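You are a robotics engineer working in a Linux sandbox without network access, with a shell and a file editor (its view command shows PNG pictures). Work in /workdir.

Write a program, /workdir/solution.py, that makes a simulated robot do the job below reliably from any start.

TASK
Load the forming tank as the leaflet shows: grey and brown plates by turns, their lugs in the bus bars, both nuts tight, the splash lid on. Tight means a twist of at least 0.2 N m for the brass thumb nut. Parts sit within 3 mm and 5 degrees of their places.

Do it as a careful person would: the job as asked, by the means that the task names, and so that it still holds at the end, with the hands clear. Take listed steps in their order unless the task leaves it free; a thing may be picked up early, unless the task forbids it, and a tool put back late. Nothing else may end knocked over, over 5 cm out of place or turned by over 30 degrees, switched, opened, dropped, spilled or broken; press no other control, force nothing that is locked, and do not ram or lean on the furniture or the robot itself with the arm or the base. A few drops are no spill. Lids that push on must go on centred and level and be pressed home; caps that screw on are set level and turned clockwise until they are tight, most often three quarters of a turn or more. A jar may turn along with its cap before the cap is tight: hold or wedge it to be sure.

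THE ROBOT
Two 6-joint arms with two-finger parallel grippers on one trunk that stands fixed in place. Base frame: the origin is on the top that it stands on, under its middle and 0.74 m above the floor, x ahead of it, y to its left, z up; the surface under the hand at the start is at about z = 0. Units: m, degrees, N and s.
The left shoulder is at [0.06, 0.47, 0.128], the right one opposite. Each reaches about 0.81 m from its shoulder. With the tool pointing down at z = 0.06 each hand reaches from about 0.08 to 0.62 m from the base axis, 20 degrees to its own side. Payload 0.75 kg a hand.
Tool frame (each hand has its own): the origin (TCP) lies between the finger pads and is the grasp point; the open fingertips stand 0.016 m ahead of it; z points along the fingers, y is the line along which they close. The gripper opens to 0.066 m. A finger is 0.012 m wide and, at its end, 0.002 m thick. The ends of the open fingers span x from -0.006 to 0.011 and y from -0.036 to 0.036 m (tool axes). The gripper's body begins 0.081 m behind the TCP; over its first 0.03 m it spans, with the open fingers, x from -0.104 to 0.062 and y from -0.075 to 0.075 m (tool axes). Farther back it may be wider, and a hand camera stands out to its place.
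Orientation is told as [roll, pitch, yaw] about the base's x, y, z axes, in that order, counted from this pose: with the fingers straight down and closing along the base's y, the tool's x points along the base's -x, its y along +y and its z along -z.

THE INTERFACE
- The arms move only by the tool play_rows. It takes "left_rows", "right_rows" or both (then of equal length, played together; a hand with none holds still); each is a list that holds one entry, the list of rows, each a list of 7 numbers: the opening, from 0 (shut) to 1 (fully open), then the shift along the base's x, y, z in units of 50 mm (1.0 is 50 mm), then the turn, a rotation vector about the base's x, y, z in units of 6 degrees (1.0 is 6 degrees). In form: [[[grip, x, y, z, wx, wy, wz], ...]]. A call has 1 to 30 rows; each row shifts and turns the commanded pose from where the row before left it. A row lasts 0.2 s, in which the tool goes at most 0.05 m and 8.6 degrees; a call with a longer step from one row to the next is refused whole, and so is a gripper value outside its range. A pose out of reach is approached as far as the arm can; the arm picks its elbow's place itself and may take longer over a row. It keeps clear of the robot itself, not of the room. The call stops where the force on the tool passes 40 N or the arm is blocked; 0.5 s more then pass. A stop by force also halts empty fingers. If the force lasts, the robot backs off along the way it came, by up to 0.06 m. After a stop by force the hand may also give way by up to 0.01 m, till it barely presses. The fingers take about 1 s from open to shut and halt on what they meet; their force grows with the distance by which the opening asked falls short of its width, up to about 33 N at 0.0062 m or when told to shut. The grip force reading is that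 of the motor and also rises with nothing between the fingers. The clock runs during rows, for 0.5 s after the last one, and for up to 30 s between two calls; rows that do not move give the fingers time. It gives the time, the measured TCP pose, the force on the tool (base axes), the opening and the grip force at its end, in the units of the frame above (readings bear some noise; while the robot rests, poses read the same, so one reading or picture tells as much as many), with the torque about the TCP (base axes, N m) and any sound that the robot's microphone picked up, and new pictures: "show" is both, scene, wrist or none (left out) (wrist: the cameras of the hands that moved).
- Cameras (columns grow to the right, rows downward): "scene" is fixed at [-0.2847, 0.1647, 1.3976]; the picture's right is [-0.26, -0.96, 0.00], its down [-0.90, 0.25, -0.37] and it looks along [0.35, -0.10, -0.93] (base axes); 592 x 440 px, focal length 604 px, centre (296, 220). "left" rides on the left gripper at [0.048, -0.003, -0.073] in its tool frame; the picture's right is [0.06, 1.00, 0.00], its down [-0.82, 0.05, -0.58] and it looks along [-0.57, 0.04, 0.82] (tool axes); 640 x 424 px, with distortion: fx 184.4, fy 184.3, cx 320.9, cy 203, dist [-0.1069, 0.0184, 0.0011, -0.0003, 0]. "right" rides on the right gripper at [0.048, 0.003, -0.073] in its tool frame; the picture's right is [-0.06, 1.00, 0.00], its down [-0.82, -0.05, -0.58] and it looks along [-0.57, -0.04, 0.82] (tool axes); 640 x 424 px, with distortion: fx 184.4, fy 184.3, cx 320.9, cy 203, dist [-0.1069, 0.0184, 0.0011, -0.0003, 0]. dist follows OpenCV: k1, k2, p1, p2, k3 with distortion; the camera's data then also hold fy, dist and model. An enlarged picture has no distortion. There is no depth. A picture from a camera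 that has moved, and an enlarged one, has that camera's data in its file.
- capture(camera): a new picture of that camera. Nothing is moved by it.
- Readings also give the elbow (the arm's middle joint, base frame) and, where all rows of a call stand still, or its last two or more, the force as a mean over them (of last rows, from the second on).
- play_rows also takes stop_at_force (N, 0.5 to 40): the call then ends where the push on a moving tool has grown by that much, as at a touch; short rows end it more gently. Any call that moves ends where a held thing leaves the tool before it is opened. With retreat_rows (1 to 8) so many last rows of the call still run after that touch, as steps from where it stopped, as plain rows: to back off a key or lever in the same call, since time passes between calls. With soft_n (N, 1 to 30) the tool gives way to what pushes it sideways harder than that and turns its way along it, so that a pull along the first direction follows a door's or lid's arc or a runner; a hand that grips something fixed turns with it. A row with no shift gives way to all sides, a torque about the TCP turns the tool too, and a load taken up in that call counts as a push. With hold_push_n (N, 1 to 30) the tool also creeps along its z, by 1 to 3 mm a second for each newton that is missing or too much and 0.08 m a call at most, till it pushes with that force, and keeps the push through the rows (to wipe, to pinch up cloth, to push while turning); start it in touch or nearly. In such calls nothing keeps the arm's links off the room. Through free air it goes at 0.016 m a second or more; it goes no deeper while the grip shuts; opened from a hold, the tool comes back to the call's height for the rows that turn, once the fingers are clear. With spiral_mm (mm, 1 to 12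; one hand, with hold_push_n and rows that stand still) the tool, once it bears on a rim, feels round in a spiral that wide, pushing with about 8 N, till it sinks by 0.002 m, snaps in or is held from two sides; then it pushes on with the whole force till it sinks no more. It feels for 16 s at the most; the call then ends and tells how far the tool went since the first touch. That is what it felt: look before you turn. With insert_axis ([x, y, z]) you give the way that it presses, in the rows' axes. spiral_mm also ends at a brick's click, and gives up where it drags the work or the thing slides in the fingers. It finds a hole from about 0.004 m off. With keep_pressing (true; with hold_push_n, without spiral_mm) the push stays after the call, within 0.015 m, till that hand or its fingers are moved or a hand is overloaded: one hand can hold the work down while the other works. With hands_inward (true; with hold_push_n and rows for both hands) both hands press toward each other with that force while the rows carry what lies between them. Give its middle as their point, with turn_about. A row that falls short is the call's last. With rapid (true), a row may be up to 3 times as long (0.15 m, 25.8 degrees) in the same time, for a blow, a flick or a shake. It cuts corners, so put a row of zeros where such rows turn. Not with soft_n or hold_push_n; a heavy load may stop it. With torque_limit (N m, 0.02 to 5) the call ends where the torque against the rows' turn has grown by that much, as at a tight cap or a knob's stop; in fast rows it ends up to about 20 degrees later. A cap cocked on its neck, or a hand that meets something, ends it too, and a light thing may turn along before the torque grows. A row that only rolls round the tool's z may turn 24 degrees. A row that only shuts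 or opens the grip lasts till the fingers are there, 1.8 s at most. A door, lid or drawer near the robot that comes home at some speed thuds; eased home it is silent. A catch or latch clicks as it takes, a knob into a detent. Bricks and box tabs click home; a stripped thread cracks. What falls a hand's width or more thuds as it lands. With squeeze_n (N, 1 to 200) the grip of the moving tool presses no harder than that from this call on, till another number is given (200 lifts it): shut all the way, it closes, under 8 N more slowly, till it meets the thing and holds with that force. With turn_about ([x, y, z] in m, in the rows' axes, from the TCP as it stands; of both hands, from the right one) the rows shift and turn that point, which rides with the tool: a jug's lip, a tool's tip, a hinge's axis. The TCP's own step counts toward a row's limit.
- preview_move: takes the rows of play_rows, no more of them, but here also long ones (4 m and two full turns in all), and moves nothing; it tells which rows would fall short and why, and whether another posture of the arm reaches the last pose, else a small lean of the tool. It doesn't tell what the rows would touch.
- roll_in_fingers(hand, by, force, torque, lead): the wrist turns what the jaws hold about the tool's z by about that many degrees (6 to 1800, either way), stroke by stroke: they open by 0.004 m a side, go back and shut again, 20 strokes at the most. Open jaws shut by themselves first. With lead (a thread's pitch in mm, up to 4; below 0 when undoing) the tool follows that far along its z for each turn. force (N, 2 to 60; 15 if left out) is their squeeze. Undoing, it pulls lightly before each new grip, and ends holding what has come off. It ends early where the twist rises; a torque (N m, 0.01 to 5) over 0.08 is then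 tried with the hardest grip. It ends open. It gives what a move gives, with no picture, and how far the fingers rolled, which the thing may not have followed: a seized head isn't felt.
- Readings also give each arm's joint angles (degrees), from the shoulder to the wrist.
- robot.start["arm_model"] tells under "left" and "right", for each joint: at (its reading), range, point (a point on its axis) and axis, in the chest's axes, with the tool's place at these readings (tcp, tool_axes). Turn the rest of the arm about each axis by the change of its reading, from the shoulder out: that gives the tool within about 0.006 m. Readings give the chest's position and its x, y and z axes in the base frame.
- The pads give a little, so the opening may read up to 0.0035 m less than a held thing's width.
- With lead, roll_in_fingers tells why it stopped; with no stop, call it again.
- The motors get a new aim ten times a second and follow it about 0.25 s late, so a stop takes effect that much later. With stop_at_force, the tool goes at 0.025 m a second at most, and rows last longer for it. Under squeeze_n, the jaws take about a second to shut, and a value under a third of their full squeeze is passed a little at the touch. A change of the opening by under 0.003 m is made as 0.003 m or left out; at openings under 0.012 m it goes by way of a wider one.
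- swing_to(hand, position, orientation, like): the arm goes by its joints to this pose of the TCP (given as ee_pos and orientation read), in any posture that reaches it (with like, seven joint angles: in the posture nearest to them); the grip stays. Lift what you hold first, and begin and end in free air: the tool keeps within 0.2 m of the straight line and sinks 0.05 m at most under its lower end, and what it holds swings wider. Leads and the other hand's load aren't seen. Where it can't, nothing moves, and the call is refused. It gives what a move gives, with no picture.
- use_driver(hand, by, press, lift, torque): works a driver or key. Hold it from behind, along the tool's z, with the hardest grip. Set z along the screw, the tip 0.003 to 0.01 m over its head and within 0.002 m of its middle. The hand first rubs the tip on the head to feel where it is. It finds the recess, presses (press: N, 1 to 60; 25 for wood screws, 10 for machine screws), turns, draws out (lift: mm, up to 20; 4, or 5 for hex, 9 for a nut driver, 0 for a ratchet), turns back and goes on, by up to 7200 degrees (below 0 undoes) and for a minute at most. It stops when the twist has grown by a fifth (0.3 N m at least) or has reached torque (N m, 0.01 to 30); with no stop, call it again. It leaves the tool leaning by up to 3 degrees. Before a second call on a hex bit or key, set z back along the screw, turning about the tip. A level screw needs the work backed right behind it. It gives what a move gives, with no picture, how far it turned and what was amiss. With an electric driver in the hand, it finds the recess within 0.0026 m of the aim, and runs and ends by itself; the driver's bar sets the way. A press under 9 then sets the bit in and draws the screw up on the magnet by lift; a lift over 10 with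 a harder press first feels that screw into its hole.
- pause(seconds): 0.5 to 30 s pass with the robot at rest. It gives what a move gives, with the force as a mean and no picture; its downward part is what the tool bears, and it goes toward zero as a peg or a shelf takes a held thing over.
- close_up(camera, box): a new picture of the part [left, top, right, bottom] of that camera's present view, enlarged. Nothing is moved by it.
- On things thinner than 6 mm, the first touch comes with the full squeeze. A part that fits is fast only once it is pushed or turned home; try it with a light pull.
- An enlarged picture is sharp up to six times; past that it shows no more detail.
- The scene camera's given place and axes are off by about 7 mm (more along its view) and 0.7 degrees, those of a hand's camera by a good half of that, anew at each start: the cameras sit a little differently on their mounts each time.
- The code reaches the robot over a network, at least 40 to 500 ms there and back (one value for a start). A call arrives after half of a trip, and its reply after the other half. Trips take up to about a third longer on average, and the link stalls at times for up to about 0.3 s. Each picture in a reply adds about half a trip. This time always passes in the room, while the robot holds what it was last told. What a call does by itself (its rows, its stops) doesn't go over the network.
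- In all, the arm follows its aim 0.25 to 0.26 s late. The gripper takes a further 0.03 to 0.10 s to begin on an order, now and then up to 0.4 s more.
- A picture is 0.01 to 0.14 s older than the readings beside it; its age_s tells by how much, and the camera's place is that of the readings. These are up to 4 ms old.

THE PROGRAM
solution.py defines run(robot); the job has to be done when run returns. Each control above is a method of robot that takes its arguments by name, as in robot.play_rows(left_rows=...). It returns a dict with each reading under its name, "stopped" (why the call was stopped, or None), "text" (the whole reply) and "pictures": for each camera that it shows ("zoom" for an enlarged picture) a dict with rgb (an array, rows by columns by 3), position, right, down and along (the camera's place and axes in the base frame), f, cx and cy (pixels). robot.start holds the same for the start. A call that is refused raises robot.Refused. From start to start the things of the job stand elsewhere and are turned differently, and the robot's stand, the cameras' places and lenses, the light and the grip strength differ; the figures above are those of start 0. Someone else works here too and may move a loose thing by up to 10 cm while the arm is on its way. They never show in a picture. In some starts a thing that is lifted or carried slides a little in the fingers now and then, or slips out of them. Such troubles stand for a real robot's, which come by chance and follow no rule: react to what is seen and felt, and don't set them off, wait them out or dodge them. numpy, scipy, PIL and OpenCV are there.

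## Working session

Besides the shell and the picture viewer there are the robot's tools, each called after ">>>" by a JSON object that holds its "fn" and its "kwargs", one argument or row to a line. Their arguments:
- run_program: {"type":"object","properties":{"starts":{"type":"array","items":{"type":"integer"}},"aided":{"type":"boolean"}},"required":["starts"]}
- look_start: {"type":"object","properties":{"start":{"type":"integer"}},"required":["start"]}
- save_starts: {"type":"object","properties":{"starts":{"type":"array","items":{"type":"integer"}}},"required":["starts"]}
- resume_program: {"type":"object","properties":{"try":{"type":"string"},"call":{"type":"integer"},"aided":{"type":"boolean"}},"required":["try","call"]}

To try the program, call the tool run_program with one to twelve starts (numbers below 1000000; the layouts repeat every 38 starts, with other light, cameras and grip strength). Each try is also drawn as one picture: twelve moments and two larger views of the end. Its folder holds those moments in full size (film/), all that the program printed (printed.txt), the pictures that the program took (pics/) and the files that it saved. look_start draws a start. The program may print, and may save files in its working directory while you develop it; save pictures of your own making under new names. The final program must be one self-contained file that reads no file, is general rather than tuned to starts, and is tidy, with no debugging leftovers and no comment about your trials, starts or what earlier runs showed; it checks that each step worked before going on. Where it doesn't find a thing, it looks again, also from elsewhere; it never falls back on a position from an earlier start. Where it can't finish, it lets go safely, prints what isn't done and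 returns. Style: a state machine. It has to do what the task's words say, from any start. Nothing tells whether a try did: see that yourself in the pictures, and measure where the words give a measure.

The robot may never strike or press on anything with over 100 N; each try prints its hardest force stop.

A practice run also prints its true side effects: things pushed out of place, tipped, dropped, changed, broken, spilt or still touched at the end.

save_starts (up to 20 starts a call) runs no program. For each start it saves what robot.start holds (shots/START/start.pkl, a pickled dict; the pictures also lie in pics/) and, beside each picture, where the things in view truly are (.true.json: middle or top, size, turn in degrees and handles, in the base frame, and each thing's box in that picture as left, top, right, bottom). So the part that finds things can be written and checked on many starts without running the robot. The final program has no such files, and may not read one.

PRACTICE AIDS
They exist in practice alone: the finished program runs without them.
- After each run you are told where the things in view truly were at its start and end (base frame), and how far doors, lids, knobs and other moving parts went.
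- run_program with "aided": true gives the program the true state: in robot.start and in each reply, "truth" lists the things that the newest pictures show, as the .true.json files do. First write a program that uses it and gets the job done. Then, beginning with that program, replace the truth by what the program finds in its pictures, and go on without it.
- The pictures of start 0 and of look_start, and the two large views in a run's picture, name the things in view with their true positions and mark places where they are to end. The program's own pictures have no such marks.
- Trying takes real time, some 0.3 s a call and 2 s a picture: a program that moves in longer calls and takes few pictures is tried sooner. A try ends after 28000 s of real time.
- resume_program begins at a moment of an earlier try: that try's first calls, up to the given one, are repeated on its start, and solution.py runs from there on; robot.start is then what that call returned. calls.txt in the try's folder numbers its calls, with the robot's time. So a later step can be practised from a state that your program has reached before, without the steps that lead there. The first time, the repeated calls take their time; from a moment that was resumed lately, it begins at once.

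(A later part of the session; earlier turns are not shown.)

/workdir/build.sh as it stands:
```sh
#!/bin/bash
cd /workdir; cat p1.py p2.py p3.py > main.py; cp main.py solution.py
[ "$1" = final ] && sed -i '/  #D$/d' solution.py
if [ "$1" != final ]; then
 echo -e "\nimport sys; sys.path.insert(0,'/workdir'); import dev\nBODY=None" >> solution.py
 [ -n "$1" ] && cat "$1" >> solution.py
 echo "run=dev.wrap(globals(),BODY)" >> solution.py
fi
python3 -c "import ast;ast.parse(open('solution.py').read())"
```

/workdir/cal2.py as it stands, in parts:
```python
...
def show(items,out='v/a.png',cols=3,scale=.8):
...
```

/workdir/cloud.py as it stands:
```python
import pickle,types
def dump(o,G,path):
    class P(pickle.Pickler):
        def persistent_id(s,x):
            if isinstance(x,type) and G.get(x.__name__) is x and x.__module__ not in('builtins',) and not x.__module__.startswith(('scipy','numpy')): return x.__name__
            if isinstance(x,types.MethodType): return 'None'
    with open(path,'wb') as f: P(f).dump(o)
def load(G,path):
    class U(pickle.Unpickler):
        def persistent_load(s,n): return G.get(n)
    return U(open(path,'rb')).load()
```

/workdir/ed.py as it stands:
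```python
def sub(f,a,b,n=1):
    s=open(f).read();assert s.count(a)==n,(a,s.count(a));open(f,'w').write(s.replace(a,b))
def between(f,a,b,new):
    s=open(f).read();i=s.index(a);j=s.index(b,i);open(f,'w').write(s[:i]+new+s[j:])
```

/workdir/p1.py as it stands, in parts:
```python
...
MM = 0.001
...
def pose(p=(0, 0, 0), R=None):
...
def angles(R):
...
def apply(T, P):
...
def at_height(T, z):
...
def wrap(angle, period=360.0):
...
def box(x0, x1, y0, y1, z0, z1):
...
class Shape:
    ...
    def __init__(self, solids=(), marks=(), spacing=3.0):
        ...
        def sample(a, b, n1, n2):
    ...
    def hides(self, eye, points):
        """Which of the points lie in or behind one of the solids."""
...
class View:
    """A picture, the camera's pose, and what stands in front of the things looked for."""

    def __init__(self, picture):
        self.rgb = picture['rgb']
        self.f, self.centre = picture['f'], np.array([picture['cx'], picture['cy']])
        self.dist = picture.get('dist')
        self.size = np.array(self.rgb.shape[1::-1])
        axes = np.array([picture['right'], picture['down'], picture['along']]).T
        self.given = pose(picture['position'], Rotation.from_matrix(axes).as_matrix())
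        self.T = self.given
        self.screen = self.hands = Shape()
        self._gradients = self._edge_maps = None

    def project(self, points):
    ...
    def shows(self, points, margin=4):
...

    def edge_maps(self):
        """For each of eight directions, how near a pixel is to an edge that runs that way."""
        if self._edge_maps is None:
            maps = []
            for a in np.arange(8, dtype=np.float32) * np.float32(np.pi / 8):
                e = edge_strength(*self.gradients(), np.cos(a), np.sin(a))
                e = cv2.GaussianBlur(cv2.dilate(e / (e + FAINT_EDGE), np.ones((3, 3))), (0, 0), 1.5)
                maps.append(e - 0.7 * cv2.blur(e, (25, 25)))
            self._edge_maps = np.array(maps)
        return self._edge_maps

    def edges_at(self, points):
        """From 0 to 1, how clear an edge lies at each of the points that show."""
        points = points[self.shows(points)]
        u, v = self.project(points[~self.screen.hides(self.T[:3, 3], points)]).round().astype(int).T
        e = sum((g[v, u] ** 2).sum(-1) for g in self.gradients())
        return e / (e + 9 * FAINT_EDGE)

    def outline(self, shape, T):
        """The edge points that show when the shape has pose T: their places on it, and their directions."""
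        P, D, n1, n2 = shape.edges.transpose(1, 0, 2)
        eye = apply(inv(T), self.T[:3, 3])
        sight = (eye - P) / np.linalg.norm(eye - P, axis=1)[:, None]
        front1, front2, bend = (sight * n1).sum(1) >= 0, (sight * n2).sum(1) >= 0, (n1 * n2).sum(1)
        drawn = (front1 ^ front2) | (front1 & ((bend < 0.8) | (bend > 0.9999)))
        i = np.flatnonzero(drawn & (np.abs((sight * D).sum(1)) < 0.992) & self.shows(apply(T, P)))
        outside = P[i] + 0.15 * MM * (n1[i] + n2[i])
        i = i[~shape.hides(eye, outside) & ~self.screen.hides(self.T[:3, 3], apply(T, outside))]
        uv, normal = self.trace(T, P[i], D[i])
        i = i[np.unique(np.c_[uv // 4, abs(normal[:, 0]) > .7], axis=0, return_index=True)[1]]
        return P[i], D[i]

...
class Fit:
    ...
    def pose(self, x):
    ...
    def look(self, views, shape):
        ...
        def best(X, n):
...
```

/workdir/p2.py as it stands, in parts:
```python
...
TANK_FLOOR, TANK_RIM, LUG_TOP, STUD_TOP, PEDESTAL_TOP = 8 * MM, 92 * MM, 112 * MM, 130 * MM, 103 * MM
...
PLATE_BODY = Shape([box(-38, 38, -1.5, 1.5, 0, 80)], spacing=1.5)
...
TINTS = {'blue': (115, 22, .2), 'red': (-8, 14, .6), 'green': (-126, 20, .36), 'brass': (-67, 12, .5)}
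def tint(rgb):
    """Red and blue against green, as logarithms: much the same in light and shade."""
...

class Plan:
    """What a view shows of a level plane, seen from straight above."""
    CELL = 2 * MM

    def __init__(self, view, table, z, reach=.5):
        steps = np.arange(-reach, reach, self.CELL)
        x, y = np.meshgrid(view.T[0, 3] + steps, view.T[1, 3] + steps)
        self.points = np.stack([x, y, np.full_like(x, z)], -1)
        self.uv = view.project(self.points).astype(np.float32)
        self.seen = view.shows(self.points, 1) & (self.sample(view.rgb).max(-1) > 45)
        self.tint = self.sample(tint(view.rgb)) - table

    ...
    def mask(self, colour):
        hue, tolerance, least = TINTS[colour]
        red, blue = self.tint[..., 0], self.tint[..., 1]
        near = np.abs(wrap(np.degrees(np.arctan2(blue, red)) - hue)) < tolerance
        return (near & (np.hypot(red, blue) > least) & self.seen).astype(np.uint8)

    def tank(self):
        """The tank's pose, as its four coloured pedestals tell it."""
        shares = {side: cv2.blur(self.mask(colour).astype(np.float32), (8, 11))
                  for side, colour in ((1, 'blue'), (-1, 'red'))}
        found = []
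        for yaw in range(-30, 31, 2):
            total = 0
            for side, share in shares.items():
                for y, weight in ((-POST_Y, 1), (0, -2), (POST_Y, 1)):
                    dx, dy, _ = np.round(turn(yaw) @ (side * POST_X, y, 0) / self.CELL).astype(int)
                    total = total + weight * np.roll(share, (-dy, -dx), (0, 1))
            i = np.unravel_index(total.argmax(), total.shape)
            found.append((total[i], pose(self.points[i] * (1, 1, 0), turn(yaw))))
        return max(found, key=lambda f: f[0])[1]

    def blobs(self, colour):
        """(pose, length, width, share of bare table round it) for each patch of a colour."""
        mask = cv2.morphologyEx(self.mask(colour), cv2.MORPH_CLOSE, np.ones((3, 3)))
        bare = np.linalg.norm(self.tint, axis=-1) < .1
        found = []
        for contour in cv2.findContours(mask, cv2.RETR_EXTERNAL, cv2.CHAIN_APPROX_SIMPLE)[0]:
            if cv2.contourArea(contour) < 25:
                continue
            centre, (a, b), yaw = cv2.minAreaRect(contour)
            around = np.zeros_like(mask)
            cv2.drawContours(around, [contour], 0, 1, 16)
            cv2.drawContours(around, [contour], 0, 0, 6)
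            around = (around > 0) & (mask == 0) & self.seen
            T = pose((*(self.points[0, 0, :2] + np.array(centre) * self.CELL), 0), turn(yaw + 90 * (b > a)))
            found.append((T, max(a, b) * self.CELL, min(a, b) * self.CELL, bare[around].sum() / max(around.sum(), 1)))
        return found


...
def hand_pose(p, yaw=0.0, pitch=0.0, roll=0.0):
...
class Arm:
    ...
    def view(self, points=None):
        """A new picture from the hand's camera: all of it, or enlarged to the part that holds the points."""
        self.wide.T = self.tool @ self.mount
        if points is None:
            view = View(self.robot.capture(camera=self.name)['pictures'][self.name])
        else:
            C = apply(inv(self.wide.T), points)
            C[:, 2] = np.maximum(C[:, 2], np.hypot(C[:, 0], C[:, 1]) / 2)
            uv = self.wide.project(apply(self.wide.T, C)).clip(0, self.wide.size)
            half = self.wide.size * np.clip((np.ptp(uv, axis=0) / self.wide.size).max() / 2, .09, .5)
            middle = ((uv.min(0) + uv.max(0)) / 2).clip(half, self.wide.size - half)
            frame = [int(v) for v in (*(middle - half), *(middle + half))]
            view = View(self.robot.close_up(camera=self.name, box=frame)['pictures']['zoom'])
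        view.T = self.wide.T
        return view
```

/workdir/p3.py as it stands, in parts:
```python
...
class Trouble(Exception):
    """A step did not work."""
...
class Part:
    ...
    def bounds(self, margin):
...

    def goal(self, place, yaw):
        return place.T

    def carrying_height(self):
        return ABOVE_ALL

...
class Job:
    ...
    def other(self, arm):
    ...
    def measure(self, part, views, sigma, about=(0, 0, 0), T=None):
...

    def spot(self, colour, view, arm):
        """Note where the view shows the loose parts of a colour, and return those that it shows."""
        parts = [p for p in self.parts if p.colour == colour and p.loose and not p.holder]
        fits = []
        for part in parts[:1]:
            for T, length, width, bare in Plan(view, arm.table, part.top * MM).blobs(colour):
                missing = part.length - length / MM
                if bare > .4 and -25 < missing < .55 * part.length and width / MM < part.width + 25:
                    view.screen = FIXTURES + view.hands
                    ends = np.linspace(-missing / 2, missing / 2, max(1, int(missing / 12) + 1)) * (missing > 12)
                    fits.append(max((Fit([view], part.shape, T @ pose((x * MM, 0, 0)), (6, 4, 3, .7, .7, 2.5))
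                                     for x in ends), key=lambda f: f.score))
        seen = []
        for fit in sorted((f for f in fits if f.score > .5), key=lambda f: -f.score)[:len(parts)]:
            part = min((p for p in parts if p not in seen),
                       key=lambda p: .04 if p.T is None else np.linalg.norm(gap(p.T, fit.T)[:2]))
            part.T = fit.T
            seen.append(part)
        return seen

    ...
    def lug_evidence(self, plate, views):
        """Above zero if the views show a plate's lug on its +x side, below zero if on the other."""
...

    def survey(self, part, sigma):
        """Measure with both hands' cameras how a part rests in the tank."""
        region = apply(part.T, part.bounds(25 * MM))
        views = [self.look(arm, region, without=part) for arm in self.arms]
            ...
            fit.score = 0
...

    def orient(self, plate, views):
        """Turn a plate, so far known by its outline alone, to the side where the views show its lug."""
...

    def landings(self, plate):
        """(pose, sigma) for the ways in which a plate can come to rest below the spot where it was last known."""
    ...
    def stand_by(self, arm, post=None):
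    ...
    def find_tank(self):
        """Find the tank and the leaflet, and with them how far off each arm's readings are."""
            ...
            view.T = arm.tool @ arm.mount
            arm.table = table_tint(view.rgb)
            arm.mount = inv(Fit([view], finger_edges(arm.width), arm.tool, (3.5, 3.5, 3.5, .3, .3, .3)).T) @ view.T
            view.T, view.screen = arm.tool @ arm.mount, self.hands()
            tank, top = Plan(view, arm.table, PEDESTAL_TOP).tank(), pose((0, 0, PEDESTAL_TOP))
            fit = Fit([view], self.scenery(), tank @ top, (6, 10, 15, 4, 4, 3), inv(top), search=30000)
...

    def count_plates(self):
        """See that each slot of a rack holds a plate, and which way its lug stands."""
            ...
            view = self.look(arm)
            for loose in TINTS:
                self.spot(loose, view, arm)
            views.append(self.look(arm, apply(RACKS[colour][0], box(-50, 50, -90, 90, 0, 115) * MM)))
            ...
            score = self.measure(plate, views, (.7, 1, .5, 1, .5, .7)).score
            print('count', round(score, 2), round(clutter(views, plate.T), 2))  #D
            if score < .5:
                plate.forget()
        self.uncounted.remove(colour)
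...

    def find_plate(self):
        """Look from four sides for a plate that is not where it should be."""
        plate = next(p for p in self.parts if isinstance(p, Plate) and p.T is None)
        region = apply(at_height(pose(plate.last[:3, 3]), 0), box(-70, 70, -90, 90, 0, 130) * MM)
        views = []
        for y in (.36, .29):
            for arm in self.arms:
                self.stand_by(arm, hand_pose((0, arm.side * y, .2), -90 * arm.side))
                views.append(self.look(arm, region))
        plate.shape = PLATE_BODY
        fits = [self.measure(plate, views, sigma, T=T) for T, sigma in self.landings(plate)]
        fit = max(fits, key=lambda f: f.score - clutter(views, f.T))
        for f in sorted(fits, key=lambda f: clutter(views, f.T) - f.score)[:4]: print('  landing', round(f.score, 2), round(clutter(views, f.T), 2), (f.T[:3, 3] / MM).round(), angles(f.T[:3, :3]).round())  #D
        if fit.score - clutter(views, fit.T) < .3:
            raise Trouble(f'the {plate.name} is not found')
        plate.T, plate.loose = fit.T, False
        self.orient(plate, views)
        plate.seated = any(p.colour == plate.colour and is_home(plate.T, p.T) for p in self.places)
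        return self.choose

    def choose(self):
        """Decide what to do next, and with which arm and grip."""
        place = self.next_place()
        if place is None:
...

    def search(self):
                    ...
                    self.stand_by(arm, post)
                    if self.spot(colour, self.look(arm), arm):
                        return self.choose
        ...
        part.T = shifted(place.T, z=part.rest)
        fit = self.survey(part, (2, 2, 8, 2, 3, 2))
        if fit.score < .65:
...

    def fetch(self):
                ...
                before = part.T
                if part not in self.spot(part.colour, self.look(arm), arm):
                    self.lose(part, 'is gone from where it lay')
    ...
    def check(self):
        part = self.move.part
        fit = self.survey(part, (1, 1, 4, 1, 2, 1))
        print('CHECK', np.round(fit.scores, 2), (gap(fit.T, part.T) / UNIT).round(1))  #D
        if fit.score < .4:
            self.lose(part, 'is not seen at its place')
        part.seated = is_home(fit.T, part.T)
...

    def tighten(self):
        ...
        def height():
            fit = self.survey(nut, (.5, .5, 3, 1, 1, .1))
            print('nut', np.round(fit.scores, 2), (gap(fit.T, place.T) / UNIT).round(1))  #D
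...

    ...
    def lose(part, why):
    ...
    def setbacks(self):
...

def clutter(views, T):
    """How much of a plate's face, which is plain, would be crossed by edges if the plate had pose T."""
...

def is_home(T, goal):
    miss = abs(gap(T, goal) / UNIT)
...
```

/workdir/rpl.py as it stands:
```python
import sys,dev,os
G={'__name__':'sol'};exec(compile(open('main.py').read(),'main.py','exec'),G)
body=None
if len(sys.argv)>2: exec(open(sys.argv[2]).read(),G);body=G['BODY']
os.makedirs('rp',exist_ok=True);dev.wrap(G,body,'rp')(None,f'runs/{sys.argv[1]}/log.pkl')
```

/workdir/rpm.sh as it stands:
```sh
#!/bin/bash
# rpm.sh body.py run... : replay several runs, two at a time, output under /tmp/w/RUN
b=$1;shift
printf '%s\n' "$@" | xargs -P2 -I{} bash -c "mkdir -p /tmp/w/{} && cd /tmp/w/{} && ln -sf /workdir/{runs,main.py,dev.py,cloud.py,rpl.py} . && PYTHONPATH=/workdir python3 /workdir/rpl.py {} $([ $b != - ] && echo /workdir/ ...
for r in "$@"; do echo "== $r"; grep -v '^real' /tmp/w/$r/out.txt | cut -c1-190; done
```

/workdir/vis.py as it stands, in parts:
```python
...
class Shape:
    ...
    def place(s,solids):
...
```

```bash
cd /workdir && sed -i 's/PYTHONPATH=\/workdir //' rpm.sh; ./rpm.sh b8.py 021_start0 021_start2 021_start10 021_start1 020_start9 020_start18 020_start24 020_start5
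```

```text
== 021_start0
l [ 0.15 -0.21 82.  ] [ 0.01  0.01 15.56] None [-0.15  0.15]
l [ 0.14 -0.19 51.5 ] [ 0.01  0.02 26.5 ] None [-0.15  0.15]
l [  0.14  -0.2  163.  ] [ 0.01  0.01 17.15] [  0.12  -0.1  180.5 ] [-0.15  0.15]
r [ 0.51 -0.44 47.  ] [0.05 0.06 7.64] [ 0.12 -0.11 78.5 ] [-0.12  0.14]
r [ 0.54 -0.42 30.  ] [0.02 0.03 2.42] None [-0.12  0.14]
== 021_start2
l [ 0.15 -0.21 67.5 ] [ 0.02  0.03 17.16] None [-0.13  0.14]
l [ 0.15 -0.21 55.  ] [ 0.02  0.03 26.07] None [-0.13  0.14]
l [  0.15  -0.23 144.  ] [ 0.01  0.01 17.79] [  0.12  -0.12 160.  ] [-0.13  0.14]
r [ 0.51 -0.43 49.  ] [0.05 0.06 8.02] [ 0.12 -0.09 83.5 ] [-0.1   0.14]
r [ 0.54 -0.42 35.  ] [0.01 0.02 2.39] None [-0.1   0.14]
== 021_start10
l [ 0.14 -0.2  72.5 ] [ 0.01  0.02 18.08] None [-0.16  0.18]
l [ 0.14 -0.2  56.5 ] [ 0.01  0.02 29.91] None [-0.16  0.18]
l [  0.14  -0.21 155.  ] [ 0.01  0.01 21.56] [  0.12  -0.11 169.  ] [-0.16  0.18]
r [ 0.51 -0.43 35.  ] [0.06 0.06 6.69] [ 0.12 -0.11 63.  ] [-0.15  0.17]
r [ 0.57 -0.44 22.  ] [0.02 0.04 3.24] None [-0.15  0.17]
== 021_start1
l [ 0.16 -0.21 59.5 ] [ 0.01  0.03 15.67] None [-0.14  0.18]
l [ 0.15 -0.2  43.  ] [ 0.01  0.01 19.32] None [-0.14  0.18]
l [  0.15  -0.22 132.  ] [ 0.01  0.01 17.37] [  0.13  -0.11 152.5 ] [-0.14  0.18]
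r [ 0.51 -0.42 49.  ] [0.06 0.06 8.03] [ 0.12 -0.1  88.5 ] [-0.17  0.21]
r [ 0.56 -0.42 28.  ] [0.02 0.03 2.41] None [-0.17  0.21]
== 020_start9
l [ 0.16 -0.21 59.  ] [ 0.01  0.01 12.32] None [-0.11  0.14]
l [ 0.16 -0.21 41.  ] [ 0.01  0.02 25.44] None [-0.11  0.14]
l [  0.16  -0.23 132.  ] [ 0.01  0.01 14.76] [  0.14  -0.12 127.5 ] [-0.11  0.14]
r [ 0.5  -0.42 41.  ] [0.06 0.07 6.89] [ 0.12 -0.09 71.  ] [-0.11  0.15]
r [ 0.55 -0.43 29.  ] [0.02 0.02 2.17] None [-0.11  0.15]
== 020_start18
l [ 0.15 -0.2  53.  ] [ 0.01  0.02 10.8 ] None [-0.15  0.18]
l [ 0.15 -0.2  35.5 ] [ 0.01  0.02 18.48] None [-0.15  0.18]
l [  0.15  -0.21 110.  ] [ 0.01  0.01 15.56] [  0.13  -0.11 126.5 ] [-0.15  0.18]
r [ 0.51 -0.42 39.  ] [0.06 0.06 7.57] [ 0.13 -0.1  65.  ] [-0.16  0.18]
r [ 0.56 -0.44 28.  ] [0.04 0.06 4.09] None [-0.16  0.18]
== 020_start24
l [ 0.15 -0.21 56.5 ] [ 0.01  0.01 12.64] None [-0.15  0.12]
l [ 0.15 -0.21 48.  ] [ 0.01  0.01 19.83] None [-0.15  0.12]
l [  0.14  -0.22 115.  ] [ 0.01  0.01 17.27] [  0.12  -0.11 134.5 ] [-0.15  0.12]
r [ 0.5  -0.43 37.  ] [0.05 0.06 8.24] [ 0.11 -0.09 62.  ] [-0.14  0.12]
r [ 0.56 -0.44 25.  ] [0.04 0.06 4.49] None [-0.14  0.12]
== 020_start5
l [ 0.17 -0.23 58.  ] [ 0.01  0.02 10.84] None [-0.14  0.1 ]
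l [ 0.16 -0.22 40.5 ] [ 0.01  0.01 18.52] None [-0.14  0.1 ]
l [  0.16  -0.23 123.  ] [ 0.01  0.01 13.47] [  0.14  -0.13 140.5 ] [-0.14  0.1 ]
r [ 0.51 -0.43 38.  ] [0.07 0.07 6.14] [ 0.11 -0.09 68.  ] [-0.12  0.09]
r [ 0.54 -0.43 25.  ] [0.03 0.05 6.95] None [-0.12  0.09]
```

```bash
cd /workdir && cat > e2.py <<'E'
from ed import *
between('p1.py',"    def edges_at(self, points):","    def outline(self, shape, T):",'''    def colours(self, points):
        """The tints, as against the table's, at those of the points that show."""
        points = points[self.shows(points)]
        u, v = self.project(points[~self.screen.hides(self.T[:3, 3], points)]).round().astype(int).T
        return self.tints()[v, u] - self.table

''')
sub('p1.py',"""    def edge_maps(self):""",'''    def tints(self):
        """Red and blue against green, as logarithms: much the same in light and shade."""
        if self._tints is None:
            log = np.log(cv2.GaussianBlur(self.rgb.astype(np.float32), (0, 0), .8) + 8)
            self._tints = log[..., [0, 2]] - log[..., 1:2]
        return self._tints

    def edge_maps(self):''')
sub('p1.py',"self._gradients = self._edge_maps = None","self.table = self._tints = self._gradients = self._edge_maps = None")
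sub('p1.py','''"""A picture, the camera's pose, and what stands in front of the things looked for."""''','''"""A picture, the camera's pose, the table's tint in it, and what stands in front of the things looked for."""''')
f='p2.py'
between(f,"TINTS = ","class Plan:",'''TINTS = {'blue': (115, 22, .2), 'red': (-8, 14, .6), 'green': (-126, 20, .36), 'brass': (-67, 12, .5),
         'grey': (-55, 10, .2), 'brown': (-39, 8, .42)}


def has_colour(tints, colour):
    hue, tolerance, least = TINTS[colour]
    red, blue = tints[..., 0], tints[..., 1]
    return (np.abs(wrap(np.degrees(np.arctan2(blue, red)) - hue)) < tolerance) & (np.hypot(red, blue) > least)


def table_tint(view):
    tints = view.tints()
    blueness = tints[..., 1] - tints[..., 0]
    return np.median(tints[(blueness > .08) & (blueness < .6) & (tints[..., 1] > .02) & (view.rgb[..., 1] > 70)], 0)


''')
sub(f,"def __init__(self, view, table, z, reach=.5):","def __init__(self, view, z, reach=.5):")
sub(f,"self.tint = self.sample(tint(view.rgb)) - table","self.tints = self.sample(view.tints()) - view.table")
between(f,"        hue, tolerance, least = TINTS[colour]\n        red, blue = self.tint","    def tank(self):","""        return (has_colour(self.tints, colour) & self.seen).astype(np.uint8)

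""")
sub(f,"np.linalg.norm(self.tint, axis=-1)","np.linalg.norm(self.tints, axis=-1)")
sub(f,"        view.T = self.wide.T\n","        view.T, view.table = self.wide.T, self.table\n")
f='p3.py'
sub(f,"arm.table = table_tint(view.rgb)","arm.table = view.table = table_tint(view)")
sub(f,"Plan(view, arm.table, PEDESTAL_TOP)","Plan(view, PEDESTAL_TOP)")
sub(f,"Plan(view, arm.table, part.top * MM)","Plan(view, part.top * MM)")
sub(f,"def spot(self, colour, view, arm):","def spot(self, colour, view):")
sub(f,"self.spot(colour, self.look(arm), arm)","self.spot(colour, self.look(arm))")
sub(f,"self.spot(part.colour, self.look(arm), arm)","self.spot(part.colour, self.look(arm))")
sub(f,"""            for loose in TINTS:
                self.spot(loose, view, arm)""","""            for loose in 'blue', 'red', 'green', 'brass':
                self.spot(loose, view)""")
sub(f,"key=lambda f: f.score))\n        seen = []","key=lambda f: f.score + part.cover([view], f.T)))\n        seen = []")
between(f,"def clutter(views, T):","def is_home","")
sub(f,"""    def goal(self, place, yaw):
        return place.T

""",'''    def face(self):
        """Points spread over the plain, coloured side that shows best."""
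        return np.linspace((-.47 * self.length, 0, self.top), (.47 * self.length, 0, self.top), 40) * MM

    def cover(self, views, T):
        """How much of that side would have the part's colour in the views, were it at pose T."""
        tints = np.vstack([view.colours(apply(T, self.face())) for view in views])
        return has_colour(tints, self.colour).sum() / max(len(tints), 10)

    def goal(self, place, yaw):
        return place.T

''')
sub(f,"""    def carrying_height(self):
        return LUG_TOP""","""    def face(self):
        return np.mgrid[-32:33:8, 0:1, 8:73:4].reshape(3, -1).T * MM

    def carrying_height(self):
        return LUG_TOP""")
sub(f,"round(clutter(views, plate.T), 2))  #D\n            if score","round(plate.cover(views, plate.T), 2))  #D\n            if score")
between(f,"    def find_plate(self):","    def choose(self):",'''    def find_plate(self):
        """Look round the spot where a plate was last known, and find how it rests now."""
        plate, views = next(p for p in self.parts if isinstance(p, Plate) and p.T is None), []
        region = apply(at_height(pose(plate.last[:3, 3]), 0), box(-70, 70, -90, 90, 0, 130) * MM)
        aside = (0, -.04, .03)[self.setbacks() % 3]
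        for arm in self.arms:
            y = arm.side * plate.last[1, 3]
            for behind in (.11, .05) * bool(y > -.1):
                self.stand_by(self.other(arm))
                self.stand_by(arm, hand_pose((aside, arm.side * (np.clip(y, .17, .33) + behind), .2), -90 * arm.side))
                views.append(self.look(arm, region))
        plate.shape = PLATE_BODY
        fits = [self.measure(plate, views, sigma, T=T) for T, sigma in self.landings(plate)]
        fits = [f for f in fits if f.score > .5 and plate.cover(views, f.T) > .5]
        for f in sorted(fits, key=lambda f: -f.score)[:4]: print('  landing', round(f.score, 2), round(plate.cover(views, f.T), 2), (f.T[:3, 3] / MM).round(), angles(f.T[:3, :3]).round())  #D
        if not fits:
            raise Trouble(f'the {plate.name} is not found')
        plate.T, plate.loose = max(fits, key=lambda f: f.score + plate.cover(views, f.T) / 2).T, False
        self.orient(plate, views)
        plate.seated = any(p.colour == plate.colour and is_home(plate.T, p.T) for p in self.places)
        return self.choose

''')
E
python3 e2.py && ./build.sh && cat > b8.py <<'E'
def BODY(job):
    import builtins
    globals()['print']=builtins.print
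    job.find_tank();job.count_plates();job.count_plates()
E
./rpm.sh b8.py 021_start0 021_start10 020_start5 020_start24 | grep -E "count|==|Err" | tr '\n' ' '
```

```text
== 021_start0 count 0.84 0.98 count 0.78 0.98 count 0.77 0.99 count 0.65 0.91 count 0.61 0.99 count 0.76 0.93 count 0.79 0.96 count 0.83 0.96 count 0.8 0.99 == 021_start10 count 0.57 0.99 count 0.68 0.98 count 0.66 0.98 count 0.58 0.94 count 0.58 0.97 count 0.74 0.94 count 0.79 0.92 count 0.84 0.96 count 0.85 0.98 == 020_start5 count 0.78 0.99 count 0.77 1.0 count 0.77 1.0 count 0.62 0.98 count 0.72 1.0 count 0.76 0.96 count 0.78 0.9 count 0.84 0.97 count 0.78 0.98 == 020_start24 count 0.63 0.99 count 0.7 0.99 count 0.67 1.0 count 0.66 0.99 count 0.67 1.0 count 0.72 0.92 count 0.77 0.92 count 0.85 0.98 count 0.79 1.0 
```

```bash
cd /workdir && cat > e3.py <<'E'
from ed import *
f='p3.py'
between(f,"    def survey(self, part, sigma):","    def orient(self",'''    def survey(self, part):
        """Both hands' views of a part that rests in the tank."""
        region = apply(part.T, part.bounds(25 * MM))
        return [self.look(arm, region, without=part) for arm in self.arms]

''')
sub(f,"fit = self.survey(part, (2, 2, 8, 2, 3, 2))","fit = self.measure(part, self.survey(part), (2, 2, 8, 2, 3, 2))")
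sub(f,"fit = self.survey(nut, (.5, .5, 3, 1, 1, .1))","fit = self.measure(nut, self.survey(nut), (.5, .5, 3, 1, 1, .1))")
sub(f,"        fit = self.survey(part, (1, 1, 4, 1, 2, 1))\n","        views = self.survey(part)\n        fit = self.measure(part, views, (1, 1, 4, 1, 2, 1))\n")
sub(f,"""        if fit.score < .4:
            self.lose(part, 'is not seen at its place')""","""        if isinstance(part, Plate): print('lug', round(self.lug_evidence(part, views), 2), round(part.cover(views, fit.T), 2))  #D
        if fit.score < .4 or isinstance(part, Plate) and self.lug_evidence(part, views) < 0:
            self.lose(part, 'is not seen at its place')""")
sub(f,"            if score < .5:\n","            if score < .45 or plate.cover(views, plate.T) < .5:\n")
sub(f,"if f.score > .5 and plate.cover","if f.score > .45 and plate.cover")
E
python3 e3.py; python3 tl.py 020_start16 97 106 | cut -c1-200; grep -E "^\[(9[0-9]|10[0-9]) " runs/020_start16/log.txt | cut -c1-200; python3 ml.py 020_start16 98 104
```

```text
97 play_ r 3 ('go', 'fetch') t 170.1 [0.3183, -0.0094, 0.096] [-0.4, -9.1, 2.4] F [-0.6, 0.6, 11.8] w 0.0092 0.1 [] 
98 play_ r 2 ('go', 'settle') t 171.2 [0.3184, -0.0094, 0.096] [-0.3, -9.2, 2.6] F [-5.4, -9.4, 11.2] w 0.0092 0.1 [] 
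99 play_ r 2 ('go', 'settle') t 172.2 [0.3184, -0.0094, 0.096] [-0.3, -9.2, 2.6] F [-2.3, -2.2, 14.8] w 0.0089 0.0 [] 
100 play_ r 2 ('go', 'settle') t 173.2 [0.3184, -0.0092, 0.0959] [-0.1, -9.3, 2.6] F [-3.2, -3.4, 17.9] w 0.0086 0.1 [] 
101 play_ r 2 ('go', 'settle') t 174.3 [0.3185, -0.0095, 0.0955] [-0.2, -9.2, 2.6] F [-3.9, -5.8, 17.7] w 0.0089 0.0 [] 
102 play_ r 2 ('grip', 'fetch') t 175.2 [0.3188, -0.01, 0.0882] [-0.7, -8.9, 2.8] F [2.4, 4.1, 3.1] w 0.0038 0.0 [] 
103 play_ r 9 ('go', 'carry') t 177.7 [0.3188, -0.0069, 0.2174] [1.2, -9.5, 2.5] F [-4.3, -10.1, -5.8] w 0.0016 26.9 [] 
104 play_ r 6 ('go', 'travel') t 179.6 [0.319, -0.1022, 0.1931] [1.0, -9.2, 2.0] F [1.9, 3.5, 1.3] w 0.0016 27.0 [] 
105 close r 0 ('look', 'watch') t None None None F None w None None [] []
106 close l 0 ('look', 'watch') t None None None F None w None None [] []
[92 156s] lug 0.62
[92 156s] CHECK [0.67 0.8 ] [ 0.2 -0.5 -0.2  0.  -0.   0. ]
[92 156s] MOVE right grey plate -> grey plate in slot 7 37.6 [  0. -10.   0.] 0 10
[102 175s] grip 0.0038 [-0.1  0.  -3.1 -0.2  0.1  0.4]
[106 180s] miss [ 0.5  4.  15.6  1.5  0.3 -0.7]
 98 r  2 settle    q   63.8   34.0   65.7   -8.4   76.3   62.9 |lag  -0.17  -0.18   0.07   0.02  -0.43   0.32 |lead -1.0  1.0  1.0 -0.4 -1.0  1.0 | [0.3184, -0.0094, 0.096] 
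 99 r  2 settle    q   63.8   34.0   65.7   -8.4   76.3   62.9 |lag  -0.17  -0.18   0.07   0.10  -0.43   0.32 |lead -1.0  1.0  1.0  0.3 -1.0  1.0 | [0.3184, -0.0094, 0.096] 
100 r  2 settle    q   63.8   33.9   65.9   -8.4   76.0   62.9 |lag  -0.17  -0.08  -0.13   0.17  -0.13   0.32 |lead -1.0  1.0  1.0  0.9 -1.0  1.0 | [0.3184, -0.0092, 0.0959] 
101 r  2 settle    q   63.8   34.0   65.9   -8.4   76.1   62.9 |lag  -0.17  -0.18  -0.13   0.18  -0.10   0.32 |lead -1.0  1.0  1.0  1.0 -0.3  1.0 | [0.3185, -0.0095, 0.0955] 
102 r  2 fetch     q   63.7   34.6   66.1   -8.3   75.8   62.7 |lag  -0.01  -1.00  -0.33   0.05   0.22   0.42 |lead -1.0  1.0  1.0  1.0 -0.3  1.0 | [0.3188, -0.01, 0.0882] 
103 r  9 carry     q   63.7   34.7   41.1   -7.8   98.5   59.5 |lag  -0.00  -0.31   1.47  -0.23  -0.63  -0.49 |lead -0.0  1.0 -1.0  0.3  1.0 -1.0 | [0.3188, -0.0069, 0.2174] 
104 r  6 travel    q   58.0   13.7   79.2   -7.1   81.2   56.6 |lag  -0.23   0.13   0.99  -0.25  -0.55  -0.13 |lead -1.0  0.8  1.0  0.2 -1.0  1.0 | [0.319, -0.1022, 0.1931] 
```

```bash
cd /workdir && ./build.sh
```

```text
(no output)
```

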